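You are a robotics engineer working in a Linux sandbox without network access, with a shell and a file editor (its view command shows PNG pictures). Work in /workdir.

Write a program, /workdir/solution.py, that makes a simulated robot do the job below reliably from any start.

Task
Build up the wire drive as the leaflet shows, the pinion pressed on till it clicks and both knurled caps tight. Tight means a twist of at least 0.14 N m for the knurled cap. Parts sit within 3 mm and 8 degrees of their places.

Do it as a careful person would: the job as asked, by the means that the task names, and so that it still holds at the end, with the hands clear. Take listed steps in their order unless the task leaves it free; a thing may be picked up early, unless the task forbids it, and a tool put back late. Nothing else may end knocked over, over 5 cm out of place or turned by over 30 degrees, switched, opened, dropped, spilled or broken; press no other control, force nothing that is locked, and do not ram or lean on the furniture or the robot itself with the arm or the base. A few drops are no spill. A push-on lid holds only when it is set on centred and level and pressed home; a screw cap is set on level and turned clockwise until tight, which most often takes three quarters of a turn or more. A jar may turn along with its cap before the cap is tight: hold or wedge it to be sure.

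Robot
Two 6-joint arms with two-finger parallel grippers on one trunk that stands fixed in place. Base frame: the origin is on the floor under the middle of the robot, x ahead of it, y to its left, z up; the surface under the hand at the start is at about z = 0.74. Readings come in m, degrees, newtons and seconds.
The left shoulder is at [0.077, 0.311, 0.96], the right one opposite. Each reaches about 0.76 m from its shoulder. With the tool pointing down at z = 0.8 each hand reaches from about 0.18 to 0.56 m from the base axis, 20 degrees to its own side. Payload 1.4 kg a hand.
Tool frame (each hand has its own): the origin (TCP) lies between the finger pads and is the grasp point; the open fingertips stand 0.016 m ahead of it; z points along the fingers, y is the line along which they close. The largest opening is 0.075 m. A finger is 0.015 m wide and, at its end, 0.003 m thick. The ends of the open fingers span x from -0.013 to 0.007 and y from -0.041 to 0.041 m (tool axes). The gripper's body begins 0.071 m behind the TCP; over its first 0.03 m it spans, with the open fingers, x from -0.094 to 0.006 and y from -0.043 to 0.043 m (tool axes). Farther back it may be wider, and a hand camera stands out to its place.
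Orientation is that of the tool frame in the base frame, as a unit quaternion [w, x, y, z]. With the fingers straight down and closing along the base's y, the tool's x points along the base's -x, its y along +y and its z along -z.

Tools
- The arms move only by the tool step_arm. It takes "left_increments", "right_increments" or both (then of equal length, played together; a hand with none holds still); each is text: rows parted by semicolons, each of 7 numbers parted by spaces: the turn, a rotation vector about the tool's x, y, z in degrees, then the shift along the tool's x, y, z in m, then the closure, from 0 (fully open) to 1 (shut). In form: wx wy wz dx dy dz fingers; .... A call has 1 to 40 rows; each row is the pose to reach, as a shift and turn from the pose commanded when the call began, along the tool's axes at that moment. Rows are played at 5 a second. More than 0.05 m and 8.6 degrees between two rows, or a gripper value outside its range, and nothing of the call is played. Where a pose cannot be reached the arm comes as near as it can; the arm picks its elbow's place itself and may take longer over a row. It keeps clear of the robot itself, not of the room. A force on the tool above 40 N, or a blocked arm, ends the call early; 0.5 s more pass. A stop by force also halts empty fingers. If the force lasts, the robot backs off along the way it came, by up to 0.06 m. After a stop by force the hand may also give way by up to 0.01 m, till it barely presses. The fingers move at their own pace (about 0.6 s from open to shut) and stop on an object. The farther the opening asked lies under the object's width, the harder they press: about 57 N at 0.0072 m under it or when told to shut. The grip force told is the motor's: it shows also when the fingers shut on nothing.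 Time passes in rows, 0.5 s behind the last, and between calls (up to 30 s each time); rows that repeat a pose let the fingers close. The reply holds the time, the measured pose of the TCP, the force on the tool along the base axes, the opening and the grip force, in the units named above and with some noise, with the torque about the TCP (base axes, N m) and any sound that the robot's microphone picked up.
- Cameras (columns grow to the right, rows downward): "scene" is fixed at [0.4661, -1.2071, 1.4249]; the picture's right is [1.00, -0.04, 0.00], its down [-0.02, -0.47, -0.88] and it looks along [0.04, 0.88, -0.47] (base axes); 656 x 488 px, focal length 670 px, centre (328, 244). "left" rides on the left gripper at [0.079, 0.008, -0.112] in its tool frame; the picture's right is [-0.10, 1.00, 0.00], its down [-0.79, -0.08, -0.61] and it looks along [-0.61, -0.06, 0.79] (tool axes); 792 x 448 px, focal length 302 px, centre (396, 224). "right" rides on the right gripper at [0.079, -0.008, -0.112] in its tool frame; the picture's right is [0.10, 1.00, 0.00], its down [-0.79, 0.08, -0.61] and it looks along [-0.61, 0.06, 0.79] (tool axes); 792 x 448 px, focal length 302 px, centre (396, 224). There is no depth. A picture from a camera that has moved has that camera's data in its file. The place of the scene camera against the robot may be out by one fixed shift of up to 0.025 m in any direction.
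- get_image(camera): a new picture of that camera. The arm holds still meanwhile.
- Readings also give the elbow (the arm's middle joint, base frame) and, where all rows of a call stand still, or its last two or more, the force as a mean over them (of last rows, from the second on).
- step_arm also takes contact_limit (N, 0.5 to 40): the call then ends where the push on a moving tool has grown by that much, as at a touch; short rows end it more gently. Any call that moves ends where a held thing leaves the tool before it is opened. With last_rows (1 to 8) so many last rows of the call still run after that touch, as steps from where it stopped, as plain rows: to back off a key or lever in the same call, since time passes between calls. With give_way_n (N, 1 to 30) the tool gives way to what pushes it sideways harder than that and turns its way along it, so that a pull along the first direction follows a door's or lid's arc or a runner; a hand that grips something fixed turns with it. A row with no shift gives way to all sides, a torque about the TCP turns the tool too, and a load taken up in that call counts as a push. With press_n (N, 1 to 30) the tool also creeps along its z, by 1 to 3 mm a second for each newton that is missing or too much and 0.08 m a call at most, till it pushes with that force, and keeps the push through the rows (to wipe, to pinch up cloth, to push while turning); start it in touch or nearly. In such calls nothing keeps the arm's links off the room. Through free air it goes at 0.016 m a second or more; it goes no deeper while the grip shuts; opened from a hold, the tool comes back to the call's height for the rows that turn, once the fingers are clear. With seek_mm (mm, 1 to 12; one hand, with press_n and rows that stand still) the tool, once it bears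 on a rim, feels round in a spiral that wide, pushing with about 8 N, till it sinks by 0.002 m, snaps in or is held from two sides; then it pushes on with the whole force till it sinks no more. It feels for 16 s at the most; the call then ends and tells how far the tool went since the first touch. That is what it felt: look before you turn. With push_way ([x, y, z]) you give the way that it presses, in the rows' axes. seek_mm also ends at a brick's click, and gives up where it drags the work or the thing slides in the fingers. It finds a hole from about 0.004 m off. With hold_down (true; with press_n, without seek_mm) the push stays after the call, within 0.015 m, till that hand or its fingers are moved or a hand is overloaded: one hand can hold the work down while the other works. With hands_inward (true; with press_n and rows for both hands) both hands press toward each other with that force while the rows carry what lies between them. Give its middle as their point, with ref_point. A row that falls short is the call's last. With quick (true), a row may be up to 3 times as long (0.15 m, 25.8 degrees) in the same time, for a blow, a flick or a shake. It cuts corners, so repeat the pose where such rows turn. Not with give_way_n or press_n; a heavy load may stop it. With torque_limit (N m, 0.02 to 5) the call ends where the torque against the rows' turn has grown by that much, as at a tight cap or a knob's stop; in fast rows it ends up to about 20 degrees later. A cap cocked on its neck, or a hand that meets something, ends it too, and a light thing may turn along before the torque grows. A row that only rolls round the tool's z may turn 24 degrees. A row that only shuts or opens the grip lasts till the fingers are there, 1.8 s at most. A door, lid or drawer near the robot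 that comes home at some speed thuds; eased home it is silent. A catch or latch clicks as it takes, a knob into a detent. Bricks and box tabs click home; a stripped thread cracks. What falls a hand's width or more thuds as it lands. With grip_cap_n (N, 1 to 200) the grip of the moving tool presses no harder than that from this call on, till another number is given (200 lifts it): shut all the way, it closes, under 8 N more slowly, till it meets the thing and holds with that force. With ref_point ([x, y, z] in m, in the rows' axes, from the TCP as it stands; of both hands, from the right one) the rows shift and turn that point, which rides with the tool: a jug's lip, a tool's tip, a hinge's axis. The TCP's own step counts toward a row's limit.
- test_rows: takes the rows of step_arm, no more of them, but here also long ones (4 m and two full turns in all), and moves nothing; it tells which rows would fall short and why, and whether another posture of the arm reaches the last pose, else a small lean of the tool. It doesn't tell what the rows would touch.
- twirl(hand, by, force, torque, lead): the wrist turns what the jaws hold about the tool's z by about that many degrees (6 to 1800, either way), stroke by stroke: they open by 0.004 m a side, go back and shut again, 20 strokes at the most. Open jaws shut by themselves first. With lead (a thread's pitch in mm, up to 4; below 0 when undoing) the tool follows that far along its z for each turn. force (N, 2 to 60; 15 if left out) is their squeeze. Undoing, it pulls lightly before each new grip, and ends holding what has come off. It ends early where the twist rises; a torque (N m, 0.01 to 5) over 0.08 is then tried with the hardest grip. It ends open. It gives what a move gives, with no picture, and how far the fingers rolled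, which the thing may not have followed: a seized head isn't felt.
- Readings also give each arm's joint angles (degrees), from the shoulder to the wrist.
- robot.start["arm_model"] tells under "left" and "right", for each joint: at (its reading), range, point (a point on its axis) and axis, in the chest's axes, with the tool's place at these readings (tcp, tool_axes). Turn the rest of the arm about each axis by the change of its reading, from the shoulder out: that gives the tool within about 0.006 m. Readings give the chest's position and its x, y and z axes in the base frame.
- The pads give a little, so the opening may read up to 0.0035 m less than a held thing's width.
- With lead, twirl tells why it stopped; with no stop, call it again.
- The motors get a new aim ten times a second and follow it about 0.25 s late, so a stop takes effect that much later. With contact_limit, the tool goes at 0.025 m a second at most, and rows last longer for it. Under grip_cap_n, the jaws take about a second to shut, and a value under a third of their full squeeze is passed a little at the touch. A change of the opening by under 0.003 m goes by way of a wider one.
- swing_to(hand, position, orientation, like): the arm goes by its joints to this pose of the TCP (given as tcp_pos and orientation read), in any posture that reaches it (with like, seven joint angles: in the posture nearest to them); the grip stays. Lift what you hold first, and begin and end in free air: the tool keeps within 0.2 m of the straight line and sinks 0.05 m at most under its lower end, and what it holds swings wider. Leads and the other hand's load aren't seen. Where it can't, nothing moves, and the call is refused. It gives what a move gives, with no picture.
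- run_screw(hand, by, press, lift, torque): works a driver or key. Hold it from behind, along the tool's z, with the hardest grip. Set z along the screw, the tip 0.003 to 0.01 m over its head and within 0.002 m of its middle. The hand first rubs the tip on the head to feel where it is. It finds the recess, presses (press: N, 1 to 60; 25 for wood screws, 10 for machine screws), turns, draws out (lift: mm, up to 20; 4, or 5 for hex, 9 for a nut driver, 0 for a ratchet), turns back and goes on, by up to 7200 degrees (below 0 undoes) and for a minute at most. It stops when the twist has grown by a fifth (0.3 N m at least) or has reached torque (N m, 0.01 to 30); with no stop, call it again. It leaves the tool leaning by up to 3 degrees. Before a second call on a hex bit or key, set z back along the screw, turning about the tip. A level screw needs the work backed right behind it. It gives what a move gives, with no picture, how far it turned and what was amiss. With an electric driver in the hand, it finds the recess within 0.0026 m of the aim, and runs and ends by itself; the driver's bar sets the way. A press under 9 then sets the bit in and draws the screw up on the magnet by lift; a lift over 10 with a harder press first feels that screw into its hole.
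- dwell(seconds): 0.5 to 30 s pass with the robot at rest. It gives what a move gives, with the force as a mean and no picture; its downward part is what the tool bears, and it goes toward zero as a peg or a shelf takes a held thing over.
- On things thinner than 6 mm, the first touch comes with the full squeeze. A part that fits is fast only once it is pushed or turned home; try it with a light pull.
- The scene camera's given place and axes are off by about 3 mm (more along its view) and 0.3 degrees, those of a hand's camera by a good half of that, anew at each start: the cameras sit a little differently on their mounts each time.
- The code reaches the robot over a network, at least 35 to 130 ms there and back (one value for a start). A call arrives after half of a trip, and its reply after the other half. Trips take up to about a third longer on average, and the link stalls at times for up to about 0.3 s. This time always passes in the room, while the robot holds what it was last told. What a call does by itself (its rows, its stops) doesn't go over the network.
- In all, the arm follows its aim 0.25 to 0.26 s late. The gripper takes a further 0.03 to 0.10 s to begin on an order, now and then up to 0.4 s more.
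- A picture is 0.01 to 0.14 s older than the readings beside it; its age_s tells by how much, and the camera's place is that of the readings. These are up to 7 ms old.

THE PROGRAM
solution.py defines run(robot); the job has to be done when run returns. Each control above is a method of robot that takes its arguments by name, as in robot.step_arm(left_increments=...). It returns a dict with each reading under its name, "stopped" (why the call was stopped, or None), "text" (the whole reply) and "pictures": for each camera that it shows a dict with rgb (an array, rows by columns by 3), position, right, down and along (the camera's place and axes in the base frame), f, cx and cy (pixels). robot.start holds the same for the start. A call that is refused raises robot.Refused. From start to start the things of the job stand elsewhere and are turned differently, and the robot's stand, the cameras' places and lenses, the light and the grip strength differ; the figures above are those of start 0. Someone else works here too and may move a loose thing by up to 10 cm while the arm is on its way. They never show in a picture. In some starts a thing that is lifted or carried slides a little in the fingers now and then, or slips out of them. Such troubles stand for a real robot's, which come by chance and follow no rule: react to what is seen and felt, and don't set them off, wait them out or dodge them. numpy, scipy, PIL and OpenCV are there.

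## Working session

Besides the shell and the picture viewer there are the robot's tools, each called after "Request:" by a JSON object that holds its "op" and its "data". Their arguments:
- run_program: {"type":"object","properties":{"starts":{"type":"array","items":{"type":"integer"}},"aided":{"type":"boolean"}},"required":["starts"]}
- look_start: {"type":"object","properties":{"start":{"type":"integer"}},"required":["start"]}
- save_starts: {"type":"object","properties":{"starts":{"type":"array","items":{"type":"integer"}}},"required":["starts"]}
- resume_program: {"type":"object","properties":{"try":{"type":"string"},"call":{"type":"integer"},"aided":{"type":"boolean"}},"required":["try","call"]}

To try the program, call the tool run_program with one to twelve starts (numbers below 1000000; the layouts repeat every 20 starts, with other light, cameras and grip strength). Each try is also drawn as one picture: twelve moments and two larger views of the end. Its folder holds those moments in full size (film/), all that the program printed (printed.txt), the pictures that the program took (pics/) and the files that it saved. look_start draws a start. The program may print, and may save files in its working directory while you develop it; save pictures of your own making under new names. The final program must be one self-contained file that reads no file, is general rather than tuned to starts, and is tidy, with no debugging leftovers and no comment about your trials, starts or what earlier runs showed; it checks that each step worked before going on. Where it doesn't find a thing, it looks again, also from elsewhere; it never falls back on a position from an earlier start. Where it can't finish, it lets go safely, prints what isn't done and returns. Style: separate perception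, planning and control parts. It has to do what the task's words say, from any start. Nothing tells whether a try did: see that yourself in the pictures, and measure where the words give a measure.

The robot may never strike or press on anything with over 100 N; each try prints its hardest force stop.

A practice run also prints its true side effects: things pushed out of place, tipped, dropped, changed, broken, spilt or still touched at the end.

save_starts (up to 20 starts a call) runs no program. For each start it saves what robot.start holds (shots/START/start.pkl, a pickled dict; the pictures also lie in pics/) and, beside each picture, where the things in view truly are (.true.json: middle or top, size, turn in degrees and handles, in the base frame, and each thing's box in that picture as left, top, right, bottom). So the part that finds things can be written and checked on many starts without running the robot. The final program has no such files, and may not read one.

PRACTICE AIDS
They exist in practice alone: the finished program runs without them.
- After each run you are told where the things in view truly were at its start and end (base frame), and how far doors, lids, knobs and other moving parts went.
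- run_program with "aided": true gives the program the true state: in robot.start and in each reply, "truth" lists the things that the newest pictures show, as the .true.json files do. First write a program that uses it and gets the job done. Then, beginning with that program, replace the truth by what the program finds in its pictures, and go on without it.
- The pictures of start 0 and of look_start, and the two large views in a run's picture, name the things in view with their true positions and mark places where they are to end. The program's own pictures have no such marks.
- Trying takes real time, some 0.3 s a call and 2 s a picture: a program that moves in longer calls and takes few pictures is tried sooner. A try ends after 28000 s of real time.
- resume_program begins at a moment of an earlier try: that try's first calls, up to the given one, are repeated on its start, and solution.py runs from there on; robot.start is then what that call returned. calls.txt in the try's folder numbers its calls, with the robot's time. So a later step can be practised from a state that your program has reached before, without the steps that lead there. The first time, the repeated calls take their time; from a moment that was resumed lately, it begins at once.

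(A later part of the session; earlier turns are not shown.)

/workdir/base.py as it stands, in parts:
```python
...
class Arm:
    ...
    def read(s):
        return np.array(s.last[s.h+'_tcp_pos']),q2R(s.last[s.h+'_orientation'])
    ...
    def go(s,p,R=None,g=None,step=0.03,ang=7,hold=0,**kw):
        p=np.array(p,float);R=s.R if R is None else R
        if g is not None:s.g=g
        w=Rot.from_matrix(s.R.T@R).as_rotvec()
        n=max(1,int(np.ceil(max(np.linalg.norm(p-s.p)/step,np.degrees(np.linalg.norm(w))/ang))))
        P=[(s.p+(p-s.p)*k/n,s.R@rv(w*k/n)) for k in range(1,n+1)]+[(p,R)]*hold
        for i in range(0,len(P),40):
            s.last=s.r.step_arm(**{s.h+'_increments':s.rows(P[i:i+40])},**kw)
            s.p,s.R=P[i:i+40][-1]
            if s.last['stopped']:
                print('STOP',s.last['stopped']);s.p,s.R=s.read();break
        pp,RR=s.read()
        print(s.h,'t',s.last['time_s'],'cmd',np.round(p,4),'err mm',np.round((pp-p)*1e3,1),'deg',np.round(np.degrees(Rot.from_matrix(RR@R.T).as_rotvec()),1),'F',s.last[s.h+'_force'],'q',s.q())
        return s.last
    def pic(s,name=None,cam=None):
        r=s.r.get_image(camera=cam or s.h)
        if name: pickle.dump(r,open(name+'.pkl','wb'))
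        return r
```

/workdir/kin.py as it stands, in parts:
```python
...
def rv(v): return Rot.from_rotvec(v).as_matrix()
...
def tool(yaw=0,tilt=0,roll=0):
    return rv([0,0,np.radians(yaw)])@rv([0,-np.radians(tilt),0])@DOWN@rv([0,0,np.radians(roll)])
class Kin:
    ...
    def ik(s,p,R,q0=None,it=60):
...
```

View /workdir/v/a.png

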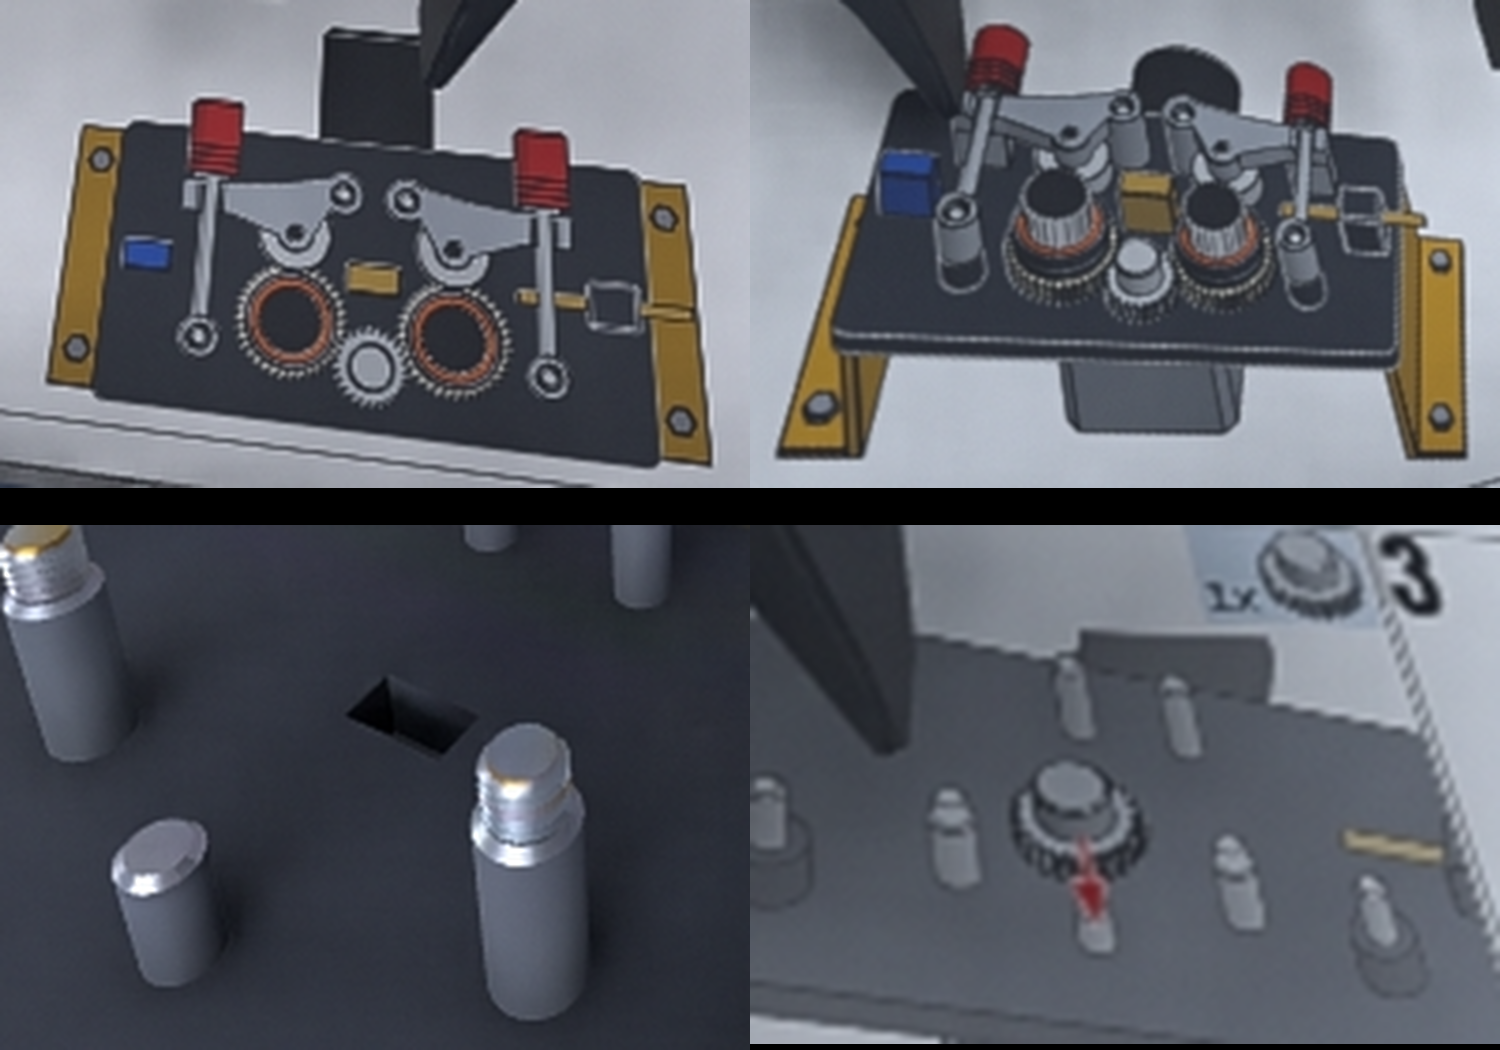

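```bash
cd /workdir; cat > ba0.py <<'E'
import json,numpy as np
from kin import *
from scipy.optimize import least_squares
def cam(f):
    j=json.load(open(f));R=np.array([j['right'],j['down'],j['along']]).T
    return np.array(j['position']),Rot.from_matrix(R).as_matrix()
V=[('runs/003_start0/pics/007_right.json',(0,538),dict(postI=(226,869),shI=(321,872),shIb=(329,917),mo=(384,929),mob=(385,950),shO=(462,888),shOb=(462,932),postO=(550,903),pvI=(398,818),pvIb=(401,856),pvO=(443,820),pvOb=(443,859),slot=(406,897),FL=(120,966),FR=(652,1040),BL=(272,826),BR=(600,855),r2=(143,874),g2=(35,932))),
('runs/004_start0/pics/037_right.json',(950,1076),dict(postI=(1177,1381),shI=(1263,1403),shIb=(1272,1452),mo=(1304,1480),mob=(1308,1506),shO=(1397,1459),shOb=(1398,1513),postO=(1490,1515),pvO=(1418,1365),pvOb=(1416,1413),pvIb=(1373,1397),slot=(1357,1447),bslot=(1220,1389),FL=(1090,1449),BR=(1618,1447),BL=(1272,1340),r2=(1185,1360),g2=(1092,1395),p=(977,1553))),
('runs/004_start0/pics/035_right.json',(0,1076),dict(postI=(246,1498),shI=(309,1516),shIb=(316,1550),mo=(336,1582),shO=(403,1569),shOb=(406,1604),pvI=(394,1464),pvIb=(396,1496),pvO=(428,1478),pvOb=(428,1511),slot=(381,1543),bslot=(275,1486),FL=(177,1546),BL=(318,1431),BR=(579,1545),r2=(243,1436),g2=(166,1473))),
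('runs/003_start0/pics/004_right.json',(950,0),dict(postI=(1251,283),shIb=(1318,320),mo=(1352,332),mob=(1354,347),shO=(1409,311),shOb=(1411,342),postO=(1466,329),pvI=(1373,247),pvIb=(1375,277),pvO=(1407,254),pvOb=(1408,284),slot=(1375,311),FL=(1189,332),FR=(1528,421),r1=(1193,445),p=(1113,420),g2=(1134,305),g1=(983,384),r2=(1196,268),br=(1664,477),bl=(1797,515))),
('runs/003_start0/pics/002_right.json',(0,0),dict(postI=(318,266),mo=(371,309),shO=(405,301),postO=(430,320),pvO=(423,260),FL=(283,292),FR=(457,388),BR=(513,301),r1=(279,357),p=(240,333),g2=(263,262),g1=(178,299),br=(541,445),bl=(618,489)))]
known=dict(r1=(0.441,0.043,0.752),p=(0.438,0.101,0.761),g2=(0.525,0.18,0.762),g1=(0.429,0.21,0.762),r2=(0.592,0.178,0.752),br=(0.49,-0.235,0.782),bl=(0.49,-0.295,0.782))
P0=dict(yc=-0.07,z=0.81,xs=0.51,ys=0.03,zs=0.03,xm=0.49,zm=0.015,xp=0.5,yp=0.065,zp=0.035,xv=0.56,yv=0.012,zv=0.03,xl=0.53,yb=0.09,x0=0.47,x1=0.58,w=0.1)
def pts(v):
    globals().update(v)
    d=dict(known)
    for s,n in((1,'I'),(-1,'O')):
        d['post'+n]=(xp,yc+s*yp,z+zp);d['sh'+n]=(xs,yc+s*ys,z+zs);d['sh'+n+'b']=(xs,yc+s*ys,z);d['pv'+n]=(xv,yc+s*yv,z+zv);d['pv'+n+'b']=(xv,yc+s*yv,z)
    d.update(mo=(xm,yc,z+zm),mob=(xm,yc,z),slot=(xl,yc,z),bslot=(xl,yc+yb,z),FL=(x0,yc+w,z),FR=(x0,yc-w,z),BL=(x1,yc+w,z),BR=(x1,yc-w,z))
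    return d
C=[cam(v[0]) for v in V]
def res(x):
    d=pts(dict(zip(P0,x)));o=[]
    for i,(f,off,ob) in enumerate(V):
        e=x[len(P0)+6*i:][:6];p=C[i][0]+e[:3];R=rv(e[3:])@C[i][1]
        for k,uv in ob.items():
            c=R.T@(np.array(d[k])-p);u=301.7*c[:2]/c[2]+[396,224]
            o+=list(u-(np.array([792,448])-(np.array(uv)-off+.5)/1.2))
    return np.array(o)
r=least_squares(res,np.r_[list(P0.values()),np.zeros(6*len(V))],loss='soft_l1')
print(np.std(r.fun),dict(zip(P0,np.round(r.x,4).tolist())))
for i in range(len(V)):
    e=r.x[len(P0)+6*i:][:6];print(np.round(e[:3]*1e3,1),np.round(np.degrees(e[3:]),2))
E
python3 ba0.py
```

```text
0.9554830881962197 {'yc': -0.052, 'z': 0.8108, 'xs': 0.5176, 'ys': 0.0318, 'zs': 0.0286, 'xm': 0.5039, 'zm': 0.0142, 'xp': 0.5084, 'yp': 0.0671, 'zp': 0.0338, 'xv': 0.5694, 'yv': 0.013, 'zv': 0.0286, 'xl': 0.5368, 'yb': 0.0913, 'x0': 0.4824, 'x1': 0.5895, 'w': 0.1065}
[  2.5 -10.7   5.3] [0.3  2.54 0.92]
[  2.7 -10.3   3. ] [0.48 2.24 0.5 ]
[-0.3 -7.8  1.3] [0.42 1.71 0.74]
[ 3.2 -9.4  3.7] [0.98 2.32 0.69]
[ 5.6 -4.6  4.9] [1.23 2.4  0.49]
```

```bash
cd /workdir; cat > solution.py <<'E'
import sys
sys.path.insert(0,'/workdir')
from base import *
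def run(robot):
    rng=np.random.default_rng(1)
    pickle.dump(robot.start,open('start.pkl','wb'))
    for h,sg in(('left',1),('right',-1)):
        A=Arm(robot,h);K=Kin(robot.start,h)
        A.go([0.40,sg*0.2,0.98],tool(-sg*15,10))
        n=0
        while n<22:
            yaw=-sg*rng.uniform(-15,50);tilt=rng.uniform(0,38);roll=rng.uniform(-40,40)*(n%2)
            R=tool(yaw,tilt,roll)
            d=rng.uniform(0.15,0.3)
            tgt=np.array([0.53,-0.052,0.82])+rng.normal(0,0.015,3)*[1,1,0]
            look=R@rv([0,np.radians(rng.uniform(14,22)),0])@np.array([-0.61,0,0.79])
            c=tgt-d*look
            p=c-R@np.array([0.079,0,-0.112])
            if p[2]<0.875 or c[2]<0.89: continue
            q,e=K.ik(p,R,A.q())
            if e>1e-4 or q[2]<32 or q[3]>82 or abs(q[5])>100: continue
            r=A.go(p,R);pic=A.pic()
            pickle.dump(dict(r=r,pic=pic,cmd=(A.p,A.R)),open(f'{h}{n:02d}.pkl','wb'));n+=1
        A.go([0.40,sg*0.2,0.98],tool(-sg*15,10))
        A.go([0.3,sg*0.4,1.0],tool(0,0))
E
```

```text
(no output)
```

Request:
{"op": "run_program", "data": {"starts": [0,6,10], "aided": true}}

```text
start 0: the program ran to its end; ended at 100 s after 94 calls; force stops 0; side effects: none; picture: runs/005_start0/film.png
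truly, at the start (base frame, m): brass wire guide middle [0.49, -0.235, 0.766], turned -90.0 degrees; blue wire guide middle [0.49, -0.295, 0.766], turned -90.0 degrees; drive gear middle [0.429, 0.21, 0.751], turned -58.0 degrees; feed roll middle [0.441, 0.043, 0.746], turned -86.0 degrees; inlet pressure arm middle [0.632, -0.236, 0.756], turned -100.0 degrees; tensioner middle [0.452, -0.426, 0.751], turned 146.0 degrees; drive gear middle [0.525, 0.18, 0.751], turned -112.0 degrees; feed roll middle [0.592, 0.178, 0.746], turned -76.0 degrees; outlet pressure arm middle [0.625, -0.413, 0.756], turned -111.0 degrees; tensioner middle [0.556, -0.295, 0.751], turned 156.0 degrees; motor pinion middle [0.438, 0.101, 0.75], turned -95.0 degrees; knurled cap middle [0.47, 0.285, 0.748], turned -114.0 degrees; knurled cap middle [0.658, 0.375, 0.748], turned -64.0 degrees
truly, at the end (base frame, m): brass wire guide middle [0.49, -0.235, 0.766], turned -90.0 degrees; blue wire guide middle [0.49, -0.295, 0.766], turned -90.0 degrees; drive gear middle [0.429, 0.21, 0.751], turned -58.0 degrees; feed roll middle [0.441, 0.043, 0.746], turned -86.0 degrees; inlet pressure arm middle [0.632, -0.236, 0.756], turned -100.0 degrees; tensioner middle [0.452, -0.426, 0.751], turned 146.0 degrees; drive gear middle [0.525, 0.18, 0.751], turned -112.0 degrees; feed roll middle [0.592, 0.178, 0.746], turned -76.0 degrees; outlet pressure arm middle [0.625, -0.413, 0.756], turned -111.0 degrees; tensioner middle [0.556, -0.295, 0.751], turned 156.0 degrees; motor pinion middle [0.438, 0.101, 0.75], turned -95.0 degrees; knurled cap middle [0.47, 0.285, 0.748], turned -114.0 degrees; knurled cap middle [0.658, 0.375, 0.748], turned -64.0 degrees
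3  23.7  95.7  27.2  80.2 -14.3]
right t 67.1 cmd [ 0.5215 -0.0368  0.8775] err mm [-0.4  1.8  1.6] deg [ 0.3 -0.  -0.1] F [-3.5, -3.2, -0.3] q [ 32.6  56.1  44.8  62.5  87.6 -47.2]
right t 69.7 cmd [ 0.4759 -0.0849  0.9237] err mm [-1.   1.  -1.9] deg [-0.2  0.3  0.7] F [3.3, 2.6, 0.5] q [27.8 25.3 89.7 33.7 91.4  2.2]
right t 71.0 cmd [ 0.4903 -0.0279  0.9128] err mm [ 0.1  0.7 -0.3] deg [ 0.  -0.2  0.5] F [-2.0, -2.4, -0.9] q [ 35.8  56.2  36.9  71.3 101.1   2.5]
right t 72.3 cmd [ 0.4324 -0.074   0.9599] err mm [ 0.5 -1.2 -1.8] deg [-0.8  0.3  0.1] F [3.1, 2.0, 0.3] q [31.8 24.  80.9 51.5 93.5  6.6]
right t 74.2 cmd [ 0.4463 -0.0998  0.953 ] err mm [-1.   0.1 -1.4] deg [-0.1  0.3 -0.2] F [1.3, 1.4, 0.4] q [ 30.1  14.9  98.   34.5  89.7 -28.7]
right t 76.5 cmd [ 0.4709 -0.0827  0.8932] err mm [-0.3  1.1  0.8] deg [-0.3 -0.1  0.2] F [-3.2, -1.4, -1.4] q [27.8 44.8 61.  62.8 94.6 20.3]
right t 79.2 cmd [ 0.5189 -0.0319  0.8762] err mm [-1.  -0.4 -2. ] deg [-0.3  0.5 -0.2] F [-1.1, 0.9, -0.1] q [ 33.1  43.5  71.3  37.   91.  -31.9]
right t 81.0 cmd [ 0.4466 -0.1404  0.917 ] err mm [ 1.4 -1.3 -1. ] deg [-0.4 -0.   0.2] F [0.0, -1.1, -0.6] q [ 18.4  13.1 109.2  23.8  74.9 -21.6]
right t 84.7 cmd [ 0.4503 -0.0135  0.9491] err mm [-0.6  0.6  0.1] deg [ 0.2 -0.   0.4] F [-2.8, -2.1, -0.1] q [ 39.6  28.5  78.6  51.2 113.8  83.2]
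right t 86.8 cmd [ 0.4985 -0.0512  0.8831] err mm [-0.7 -0.2  1.2] deg [-0.  -0.2 -0.2] F [-1.9, -1.5, -0.2] q [ 33.   39.3  75.2  40.8 109.   35.4]
right t 88.5 cmd [ 0.4787 -0.0459  0.9543] err mm [ 0.1 -0.   0.8] deg [-0.2 -0.2  0.1] F [-3.2, -1.5, -1.5] q [ 31.5  44.   48.9  73.3 104.1  62.4]
right t 90.5 cmd [ 0.4463 -0.0818  0.9369] err mm [-0.4 -0.9 -1.6] deg [-0.3  0.4 -0.3] F [1.5, 1.2, 0.1] q [ 31.9  24.   86.8  44.5 103.1  25.7]
right t 92.1 cmd [ 0.45   -0.1048  0.9534] err mm [ 0.3 -0.5 -2. ] deg [-0.4  0.3 -0. ] F [-0.9, 0.6, -0.9] q [21.3 18.2 93.3 38.6 81.4 19.9]
right t 94.6 cmd [ 0.4753 -0.1013  0.971 ] err mm [-0.3  1.   0.8] deg [ 0.1 -0.1 -0.1] F [-2.8, -1.6, 0.0] q [ 24.5  32.5  64.8  61.8  80.7 -22.9]
right t 96.1 cmd [ 0.4955 -0.0813  0.8943] err mm [-1.1  0.8  2.6] deg [ 0.1 -0.1  0.4] F [0.6, 0.6, 1.4] q [ 31.5  33.1  83.7  34.4 101.7  -8.6]
right t 98.0 cmd [ 0.4  -0.2   0.98] err mm [ 0.5 -0.9 -1.7] deg [-0.2  0.2  0.3] F [1.1, 0.6, -0.4] q [16.3 18.9 82.  69.4 90.4  0.8]
right t 100.2 cmd [ 0.3 -0.4  1. ] err mm [ 0.1  0.5 -1. ] deg [ 0.3 -0.1  0.1] F [0.8, -0.3, -0.4] q [-19.4   6.3  93.5  80.1  89.7 -19.5]

start 6: the program ran to its end; ended at 99 s after 94 calls; force stops 0; side effects: none; picture: runs/005_start6/film.png
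truly, at the start (base frame, m): brass wire guide middle [0.49, -0.235, 0.766], turned -90.0 degrees; blue wire guide middle [0.49, -0.295, 0.766], turned -90.0 degrees; drive gear middle [0.415, 0.218, 0.751], turned -70.0 degrees; feed roll middle [0.436, 0.075, 0.746], turned -88.0 degrees; inlet pressure arm middle [0.701, -0.213, 0.756], turned -90.0 degrees; tensioner middle [0.466, -0.391, 0.751], turned -171.0 degrees; drive gear middle [0.448, 0.291, 0.751], turned -74.0 degrees; feed roll middle [0.651, 0.186, 0.746], turned -76.0 degrees; outlet pressure arm middle [0.579, -0.265, 0.756], turned -65.0 degrees; tensioner middle [0.573, -0.41, 0.751], turned 165.0 degrees; motor pinion middle [0.468, 0.142, 0.75], turned -129.0 degrees; knurled cap middle [0.582, 0.213, 0.748], turned -128.0 degrees; knurled cap middle [0.568, 0.312, 0.748], turned -103.0 degrees
truly, at the end (base frame, m): brass wire guide middle [0.49, -0.235, 0.766], turned -90.0 degrees; blue wire guide middle [0.49, -0.295, 0.766], turned -90.0 degrees; drive gear middle [0.415, 0.218, 0.751], turned -70.0 degrees; feed roll middle [0.436, 0.075, 0.746], turned -88.0 degrees; inlet pressure arm middle [0.701, -0.213, 0.756], turned -90.0 degrees; tensioner middle [0.466, -0.391, 0.751], turned -171.0 degrees; drive gear middle [0.448, 0.291, 0.751], turned -74.0 degrees; feed roll middle [0.651, 0.186, 0.746], turned -76.0 degrees; outlet pressure arm middle [0.579, -0.265, 0.756], turned -65.0 degrees; tensioner middle [0.573, -0.41, 0.751], turned 165.0 degrees; motor pinion middle [0.468, 0.142, 0.75], turned -129.0 degrees; knurled cap middle [0.582, 0.213, 0.748], turned -128.0 degrees; knurled cap middle [0.568, 0.312, 0.748], turned -103.0 degrees
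3.1, 1.3, 0.7] q [ 23.4  23.7  95.7  27.2  80.3 -14.2]
right t 66.3 cmd [ 0.5215 -0.0368  0.8775] err mm [0.6 1.3 1.5] deg [ 0.5 -0.2 -0.1] F [-3.6, -2.2, -0.8] q [ 32.5  56.   45.2  62.   87.4 -47.3]
right t 68.7 cmd [ 0.4759 -0.0849  0.9237] err mm [-0.9  0.4 -1. ] deg [-0.1  0.5  0.7] F [3.0, 1.0, 0.6] q [27.7 25.3 89.4 34.  91.2  2. ]
right t 70.1 cmd [ 0.4903 -0.0279  0.9128] err mm [-0.5  2.1  0.7] deg [ 0.2 -0.4  0.4] F [-4.0, -2.6, -0.6] q [ 35.9  55.9  37.3  71.  101.1   2.7]
right t 71.5 cmd [ 0.4324 -0.074   0.9599] err mm [ 0.1  1.1 -1.5] deg [-1.   0.3  0.2] F [2.6, 0.7, 0.2] q [32.1 24.2 80.6 51.7 93.7  6.8]
right t 73.5 cmd [ 0.4463 -0.0998  0.953 ] err mm [-1.4 -0.7 -1.9] deg [-0.3  0.4 -0.4] F [1.5, 0.9, 0.8] q [ 30.1  15.   98.   34.7  89.8 -28.6]
right t 75.8 cmd [ 0.4709 -0.0827  0.8932] err mm [0.5 1.4 1.8] deg [ 0.1 -0.5  0.3] F [0.7, 0.7, 1.0] q [27.7 44.4 61.5 62.3 94.4 20.2]
right t 78.4 cmd [ 0.5189 -0.0319  0.8762] err mm [-0.3 -2.1 -1.4] deg [-0.3  0.3 -0.2] F [2.3, 1.2, 0.4] q [ 33.   43.3  71.5  36.9  91.1 -32.1]
right t 80.1 cmd [ 0.4466 -0.1404  0.917 ] err mm [-1.5 -0.1 -1.6] deg [-0.7 -0.   0.3] F [1.8, 0.6, -0.2] q [ 18.9  12.7 109.7  23.8  75.4 -21.5]
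right t 83.7 cmd [ 0.4503 -0.0135  0.9491] err mm [-0.6  0.6  2.1] deg [0.1 0.  0.4] F [-1.7, -0.9, -1.5] q [ 39.6  28.5  78.   51.8 113.9  83.3]
right t 85.7 cmd [ 0.4985 -0.0512  0.8831] err mm [-1.5 -0.8  2.3] deg [-0.2  0.1 -0.3] F [-3.5, -1.8, 0.0] q [ 33.   39.3  75.   41.3 109.1  35.4]
right t 87.3 cmd [ 0.4787 -0.0459  0.9543] err mm [-0.4 -0.5  0. ] deg [-0.3 -0.3  0.3] F [-3.4, -1.7, -1.8] q [ 31.6  43.6  49.8  72.6 104.3  62.3]
right t 89.3 cmd [ 0.4463 -0.0818  0.9369] err mm [-0.3 -0.6 -0.7] deg [-0.4  0.4 -0.5] F [1.8, 2.5, -0.1] q [ 32.   24.1  86.4  44.8 103.4  25.9]
right t 90.9 cmd [ 0.45   -0.1048  0.9534] err mm [-0.6 -0.1 -0.8] deg [-0.5  0.5 -0.2] F [2.4, 1.1, 0.2] q [21.4 18.1 93.1 39.  81.6 20.2]
right t 93.3 cmd [ 0.4753 -0.1013  0.971 ] err mm [0.5 1.6 0.6] deg [ 0.3 -0.3  0. ] F [-0.9, 0.2, -0.3] q [ 24.5  32.4  65.   61.4  80.6 -22.9]
right t 94.7 cmd [ 0.4955 -0.0813  0.8943] err mm [-0.7  1.1  0.9] deg [0.1 0.1 0.5] F [-1.4, -1.4, 0.5] q [ 31.5  33.4  83.6  34.4 101.7  -8.5]
right t 96.6 cmd [ 0.4  -0.2   0.98] err mm [ 1.6 -0.2 -1.1] deg [-0.5 -0.   0.4] F [1.3, -0.8, 0.6] q [16.5 19.1 81.6 69.4 90.6  1. ]
right t 98.8 cmd [ 0.3 -0.4  1. ] err mm [ 1.7 -1.2  0.3] deg [ 0.1 -0.2 -0.1] F [-0.5, 0.4, -1.8] q [-19.6   6.7  92.9  80.2  89.9 -19.5]

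start 10: the program ran to its end; ended at 102 s after 94 calls; force stops 0; side effects: none; picture: runs/005_start10/film.png
truly, at the start (base frame, m): brass wire guide middle [0.49, -0.235, 0.766], turned -90.0 degrees; blue wire guide middle [0.49, -0.295, 0.766], turned -90.0 degrees; drive gear middle [0.434, 0.092, 0.751], turned -93.0 degrees; feed roll middle [0.618, 0.082, 0.746], turned -66.0 degrees; inlet pressure arm middle [0.695, -0.234, 0.756], turned -116.0 degrees; tensioner middle [0.412, -0.398, 0.751], turned 151.0 degrees; drive gear middle [0.434, 0.323, 0.751], turned -76.0 degrees; feed roll middle [0.64, 0.202, 0.746], turned -93.0 degrees; outlet pressure arm middle [0.669, -0.4, 0.756], turned -76.0 degrees; tensioner middle [0.503, -0.388, 0.751], turned -171.0 degrees; motor pinion middle [0.574, 0.18, 0.75], turned -102.0 degrees; knurled cap middle [0.507, 0.278, 0.748], turned -117.0 degrees; knurled cap middle [0.495, 0.374, 0.748], turned -73.0 degrees
truly, at the end (base frame, m): brass wire guide middle [0.49, -0.235, 0.766], turned -90.0 degrees; blue wire guide middle [0.49, -0.295, 0.766], turned -90.0 degrees; drive gear middle [0.434, 0.092, 0.751], turned -93.0 degrees; feed roll middle [0.618, 0.082, 0.746], turned -66.0 degrees; inlet pressure arm middle [0.695, -0.234, 0.756], turned -116.0 degrees; tensioner middle [0.412, -0.398, 0.751], turned 151.0 degrees; drive gear middle [0.434, 0.323, 0.751], turned -76.0 degrees; feed roll middle [0.64, 0.202, 0.746], turned -93.0 degrees; outlet pressure arm middle [0.669, -0.4, 0.756], turned -76.0 degrees; tensioner middle [0.503, -0.388, 0.751], turned -171.0 degrees; motor pinion middle [0.574, 0.18, 0.75], turned -102.0 degrees; knurled cap middle [0.507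, 0.278, 0.748], turned -117.0 degrees; knurled cap middle [0.495, 0.374, 0.748], turned -73.0 degrees
 -0.1] q [ 23.4  24.1  95.3  27.7  80.4 -14.3]
right t 68.1 cmd [ 0.5215 -0.0368  0.8775] err mm [ 0.3  1.6 -0.5] deg [ 0.3 -0.2 -0. ] F [-3.4, -2.3, -0.7] q [ 32.5  56.1  45.4  61.9  87.6 -47.4]
right t 70.7 cmd [ 0.4759 -0.0849  0.9237] err mm [-0.9 -0.5 -1.5] deg [-0.3  0.5  0.5] F [2.9, 1.1, -0.1] q [27.6 25.3 89.4 34.1 91.4  2.2]
right t 72.0 cmd [ 0.4903 -0.0279  0.9128] err mm [0.8 0.9 0.8] deg [0.3 0.  0.3] F [-2.7, -2.9, -0.7] q [ 35.6  56.5  36.1  71.8 100.8   2.5]
right t 73.6 cmd [ 0.4324 -0.074   0.9599] err mm [ 0.1 -1.2 -1.5] deg [-0.8  0.2  0.2] F [1.8, 2.1, -0.2] q [31.9 23.9 81.  51.5 93.6  6.6]
right t 75.6 cmd [ 0.4463 -0.0998  0.953 ] err mm [-1.7 -1.  -1.9] deg [-0.5  0.7 -0.5] F [1.5, 0.9, -0.3] q [ 30.2  15.2  97.6  35.3  90.  -28.5]
right t 78.0 cmd [ 0.4709 -0.0827  0.8932] err mm [1.2 0.3 0.3] deg [ 0.1 -0.2  0.4] F [-3.5, -1.7, -0.6] q [27.5 44.8 61.  62.6 94.3 20.1]
right t 80.7 cmd [ 0.5189 -0.0319  0.8762] err mm [-1.3 -1.5 -2.9] deg [-0.2  0.4 -0.3] F [-2.2, -0.9, -0.2] q [ 33.1  43.3  71.8  36.7  91.  -31.8]
right t 82.5 cmd [ 0.4466 -0.1404  0.917 ] err mm [ 0.4 -0.2 -2.4] deg [-0.4  0.3 -0.1] F [1.9, 0.9, 0.6] q [ 18.7  13.1 109.4  23.7  75.3 -21.1]
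right t 86.1 cmd [ 0.4503 -0.0135  0.9491] err mm [-0.2  0.3 -0.1] deg [ 0.  -0.1  0.3] F [-2.2, -2.7, 0.6] q [ 39.6  28.5  78.5  51.2 114.   83.3]
right t 88.3 cmd [ 0.4985 -0.0512  0.8831] err mm [-0.  -0.8  0.7] deg [-0.2 -0.  -0. ] F [-3.1, -1.9, 0.4] q [ 32.9  39.6  74.9  40.9 109.   35.1]
right t 90.1 cmd [ 0.4787 -0.0459  0.9543] err mm [ 0.7  0.2 -0.4] deg [-0.1 -0.2  0.3] F [1.0, 1.2, 0.6] q [ 31.5  44.   49.   73.  104.   62.1]
right t 92.2 cmd [ 0.4463 -0.0818  0.9369] err mm [-0.  -0.6 -3.2] deg [-0.1  0.3 -0.3] F [1.8, 2.3, 0.8] q [ 31.9  24.1  87.1  44.  103.1  25.6]
right t 93.6 cmd [ 0.45   -0.1048  0.9534] err mm [ 0.3 -1.8 -2.9] deg [-0.5  0.2 -0.2] F [2.2, 0.9, 0.0] q [21.2 18.1 93.6 38.4 81.5 20. ]
right t 96.2 cmd [ 0.4753 -0.1013  0.971 ] err mm [0.8 0.3 1.4] deg [ 0.3 -0.2 -0.2] F [-3.9, -1.8, -1.6] q [ 24.3  32.4  64.7  61.7  80.6 -23. ]
right t 97.9 cmd [ 0.4955 -0.0813  0.8943] err mm [ 0.6  0.1 -1. ] deg [0.  0.2 0.2] F [-2.3, -2.6, 0.4] q [ 31.3  33.7  83.4  34.3 101.6  -8.6]
right t 100.0 cmd [ 0.4  -0.2   0.98] err mm [ 1.8  0.  -1.4] deg [-0.2 -0.1  0.3] F [-0.3, -0.1, -0.9] q [16.4 18.9 81.8 69.3 90.4  1. ]
right t 102.2 cmd [ 0.3 -0.4  1. ] err mm [ 1.3  1.4 -1.2] deg [-0.1 -0.1 -0.2] F [-0.3, 0.1, -0.7] q [-19.    6.5  93.4  79.9  90.  -18.8]
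```

```bash
cd /workdir; sed -i "s/^        print(s.h,'t'/        log(s.h,'t'/; s/print('STOP'/log('STOP'/" base.py; cat >> base.py <<'E'
def log(*a):
    with open('log.txt','a') as f: print(*a,file=f)
E
cat > solution.py <<'E'
import sys
sys.path.insert(0,'/workdir')
from base import *
T=dict(left=[('pinion',0.438,0.101),('gear',0.429,0.21),('roll',0.441,0.043),('cap',0.47,0.285)],
 right=[('brass',0.49,-0.235),('blue',0.49,-0.295),('armI',0.632,-0.236),('armO',0.625,-0.413),('tens',0.452,-0.426)])
def run(robot):
    pickle.dump(robot.start,open('start.pkl','wb'))
    for h,sg in(('left',1),('right',-1)):
        A=Arm(robot,h);K=Kin(robot.start,h)
        for name,x,y in T[h]:
            n=0
            az=np.degrees(np.arctan2(y-sg*0.3,x-0.06))
            far=name[:3]=='arm'
            views=[(az,40,0,0.13,14),(az,25,0,0.11,30),(az,20,70,0.13,26),(az,20,-70,0.13,26),(az,45,0,0.10,10)] if far else [(az,35,0,0.12,14),(az,15,0,0.10,30),(az,5,70,0.12,26),(az,5,-70,0.12,26),(az,50,0,0.10,14)]
            for yaw,tilt,roll,d,off in views:
                R=tool(yaw,tilt,roll)
                look=R@rv([0,np.radians(off),0])@np.array([-0.61,0,0.79])
                while True:
                    c=np.array([x,y,0.755])-d*look
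                    p=c-R@np.array([0.079,0,-0.112])
                    lim=0.885 if (0.42<p[0]<0.66 and -0.23<p[1]<0.13) else 0.815
                    if p[2]>lim and c[2]>0.80:break
                    d+=0.005
                    if d>0.3:break
                q,e=K.ik(p,R,A.q())
                if e>1e-4 or q[2]<26 or d>0.3: log('skip',name,yaw,tilt,roll);continue
                if A.p[2]<0.9: A.go([*A.p[:2],0.9])
                A.go([*p[:2],max(0.9,p[2])],R)
                r=A.go(p,R);pic=A.pic()
                pickle.dump(dict(r=r,pic=pic,cmd=(A.p,A.R)),open(f'{name}{n:02d}.pkl','wb'));n+=1
        A.go([*A.p[:2],0.95])
        A.go([0.3,sg*0.4,1.0],tool(0,0))
E
```

```text
(no output)
```

Request:
{"op": "run_program", "data": {"starts": [0], "aided": true}}

```text
start 0: the program ran to its end; ended at 212 s after 174 calls; force stops 0; side effects: none; picture: runs/006_start0/film.png
truly, at the start (base frame, m): brass wire guide middle [0.49, -0.235, 0.766], turned -90.0 degrees; blue wire guide middle [0.49, -0.295, 0.766], turned -90.0 degrees; drive gear middle [0.429, 0.21, 0.751], turned -58.0 degrees; feed roll middle [0.441, 0.043, 0.746], turned -86.0 degrees; inlet pressure arm middle [0.632, -0.236, 0.756], turned -100.0 degrees; tensioner middle [0.452, -0.426, 0.751], turned 146.0 degrees; drive gear middle [0.525, 0.18, 0.751], turned -112.0 degrees; feed roll middle [0.592, 0.178, 0.746], turned -76.0 degrees; outlet pressure arm middle [0.625, -0.413, 0.756], turned -111.0 degrees; tensioner middle [0.556, -0.295, 0.751], turned 156.0 degrees; motor pinion middle [0.438, 0.101, 0.75], turned -95.0 degrees; knurled cap middle [0.47, 0.285, 0.748], turned -114.0 degrees; knurled cap middle [0.658, 0.375, 0.748], turned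 -64.0 degrees
truly, at the end (base frame, m): brass wire guide middle [0.49, -0.235, 0.766], turned -90.0 degrees; blue wire guide middle [0.49, -0.295, 0.766], turned -90.0 degrees; drive gear middle [0.429, 0.21, 0.751], turned -58.0 degrees; feed roll middle [0.441, 0.043, 0.746], turned -86.0 degrees; inlet pressure arm middle [0.632, -0.236, 0.756], turned -100.0 degrees; tensioner middle [0.452, -0.426, 0.751], turned 146.0 degrees; drive gear middle [0.525, 0.18, 0.751], turned -112.0 degrees; feed roll middle [0.592, 0.178, 0.746], turned -76.0 degrees; outlet pressure arm middle [0.625, -0.413, 0.756], turned -111.0 degrees; tensioner middle [0.556, -0.295, 0.751], turned 156.0 degrees; motor pinion middle [0.438, 0.101, 0.75], turned -95.0 degrees; knurled cap middle [0.47, 0.285, 0.748], turned -114.0 degrees; knurled cap middle [0.658, 0.375, 0.748], turned -64.0 degrees
```

```bash
cd /workdir; grep -c skip runs/006_start0/log.txt; cat > parts_view.py <<'E'
import pickle,glob,cv2,numpy as np,sys
T=dict(pinion=(0.438,0.101,.03),gear=(0.429,0.21,.035),roll=(0.441,0.043,.035),cap=(0.47,0.285,.03),brass=(0.49,-0.235,.035),blue=(0.49,-0.295,.035),armI=(0.632,-0.236,.055),armO=(0.625,-0.413,.055),tens=(0.452,-0.426,.06))
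def tile(f,name,S):
    d=pickle.load(open(f,'rb'));p=list(d['pic']['pictures'].values())[0]
    x,y,r=T[name]
    t=min(d['pic']['truth'],key=lambda t:np.hypot(t['centre'][0]-x,t['centre'][1]-y))
    b=t['box'];c=np.array([b[0]+b[2],b[1]+b[3]])/2;h=max(b[2]-b[0],b[3]-b[1])*0.56
    M=np.array([[-2*h/S,0,c[0]+h],[0,-2*h/S,c[1]+h]])
    return cv2.warpAffine(p['rgb'][:,:,::-1],M,(S,S),flags=cv2.INTER_CUBIC|cv2.WARP_INVERSE_MAP)
for out,names,S,n in(('a',['pinion','gear','roll','cap'],260,5),('b',['armI','armO','tens','brass'],330,5)):
    rows=[]
    for name in names:
        ims=[tile(f,name,S) for f in sorted(glob.glob(f'runs/006_start0/{name}0*.pkl'))]
        ims+=[np.zeros((S,S,3),np.uint8)]*(n-len(ims));rows.append(np.hstack(ims))
    cv2.imwrite(f'v/{out}.png',np.vstack(rows))
E
python3 parts_view.py
```

```text
2Traceback (most recent call last):
  File "/workdir/parts_view.py", line 13, in <module>
    ims=[tile(f,name,S) for f in sorted(glob.glob(f'runs/006_start0/{name}0*.pkl'))]
         ~~~~^^^^^^^^^^
  File "/workdir/parts_view.py", line 7, in tile
    b=t['box'];c=np.array([b[0]+b[2],b[1]+b[3]])/2;h=max(b[2]-b[0],b[3]-b[1])*0.56
      ~^^^^^^^
KeyError: 'box'
```

View /workdir/v/a.png

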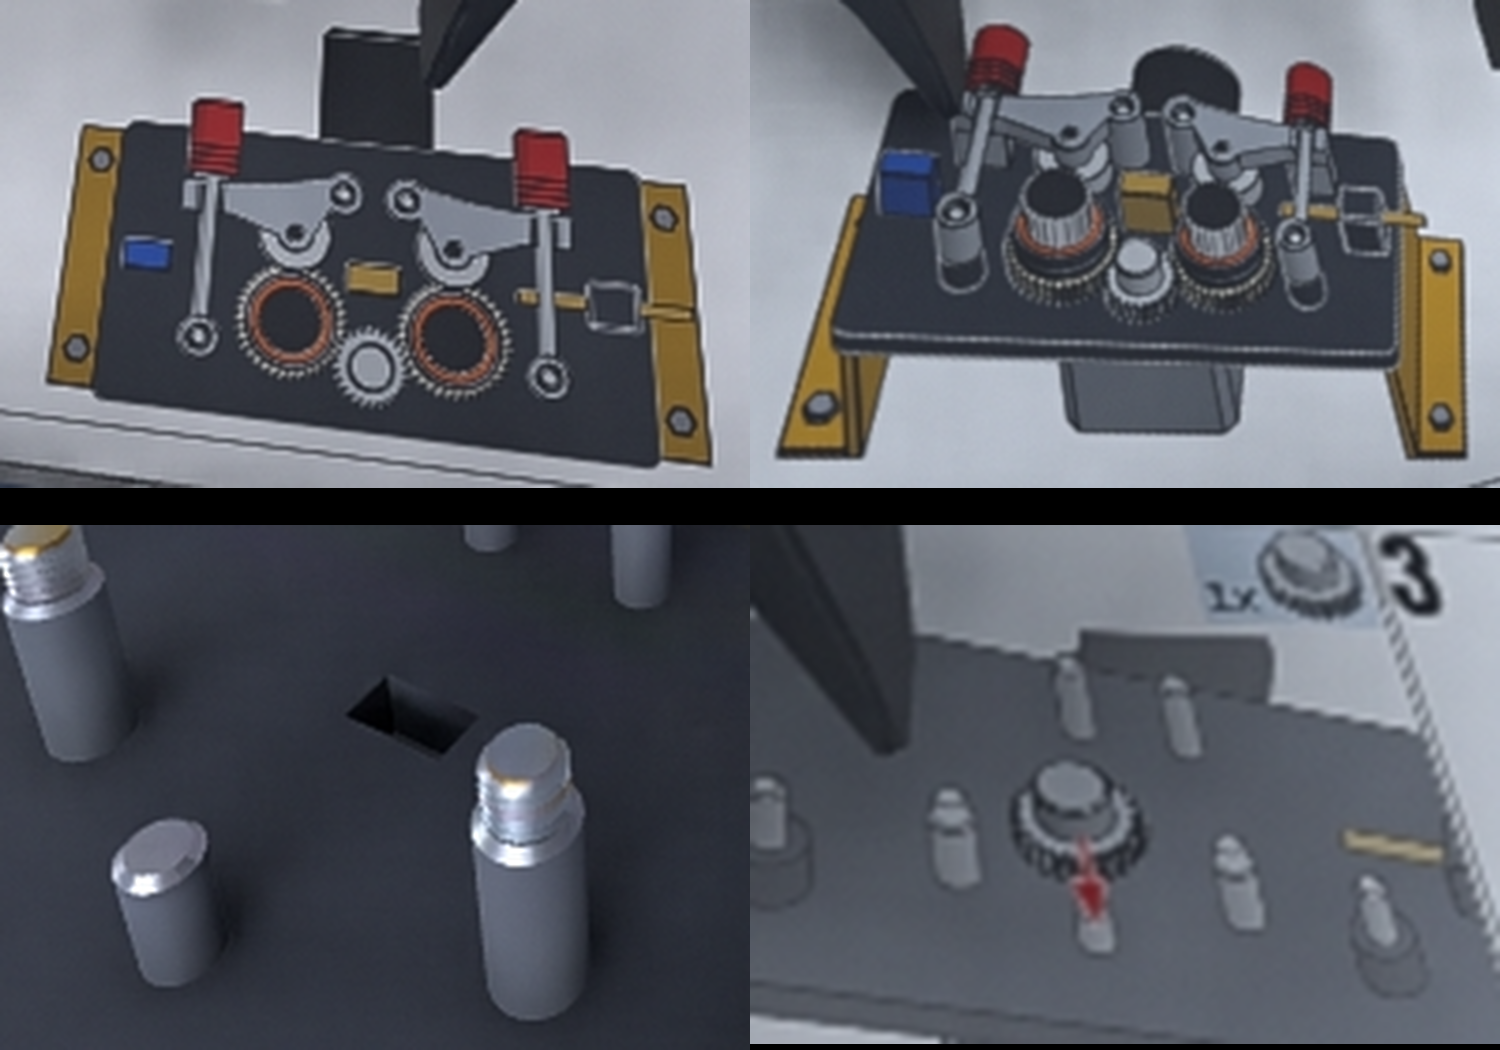

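View /workdir/v/b.png

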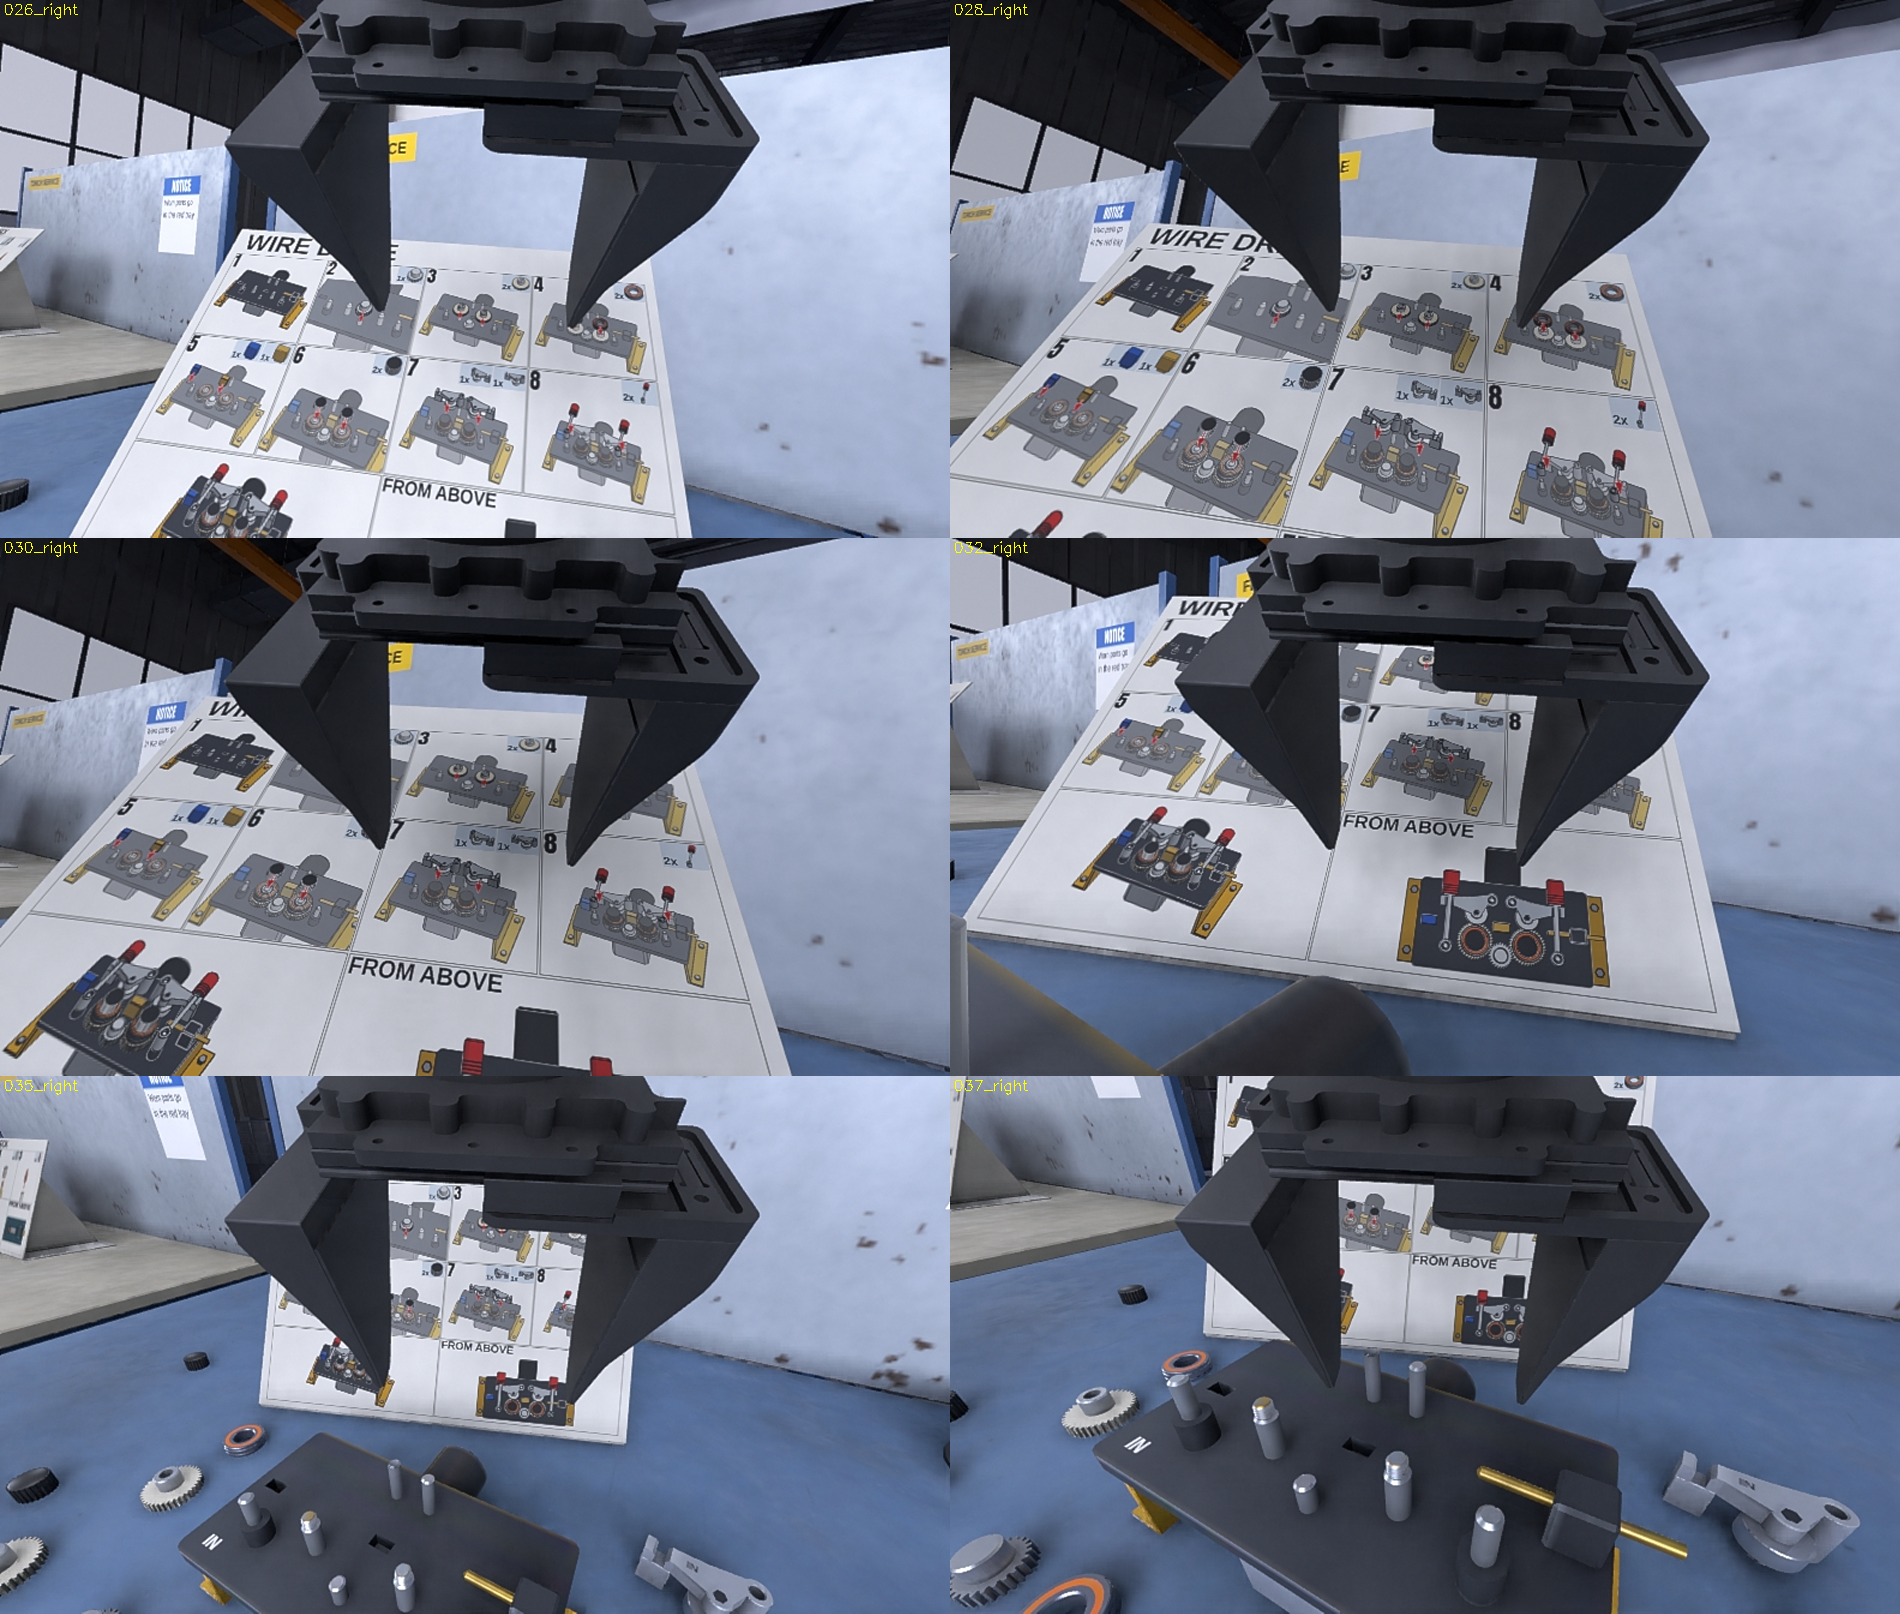

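```bash
cd /workdir; rm v/*.png; python3 - <<'E'
import re
s=open('parts_view.py').read()
a=s.index("    t=min(");b=s.index("    M=np")
s=s[:a]+"""    v=np.array([x,y,0.755])-p['position'];z=v@p['along'];c=np.array([v@p['right'],v@p['down']])/z*p['f']+[p['cx'],p['cy']];h=r*1.1/z*p['f']
"""+s[b:]
open('parts_view.py','w').write(s)
E
python3 parts_view.py; ls v
```

```text
a.png
b.png
```

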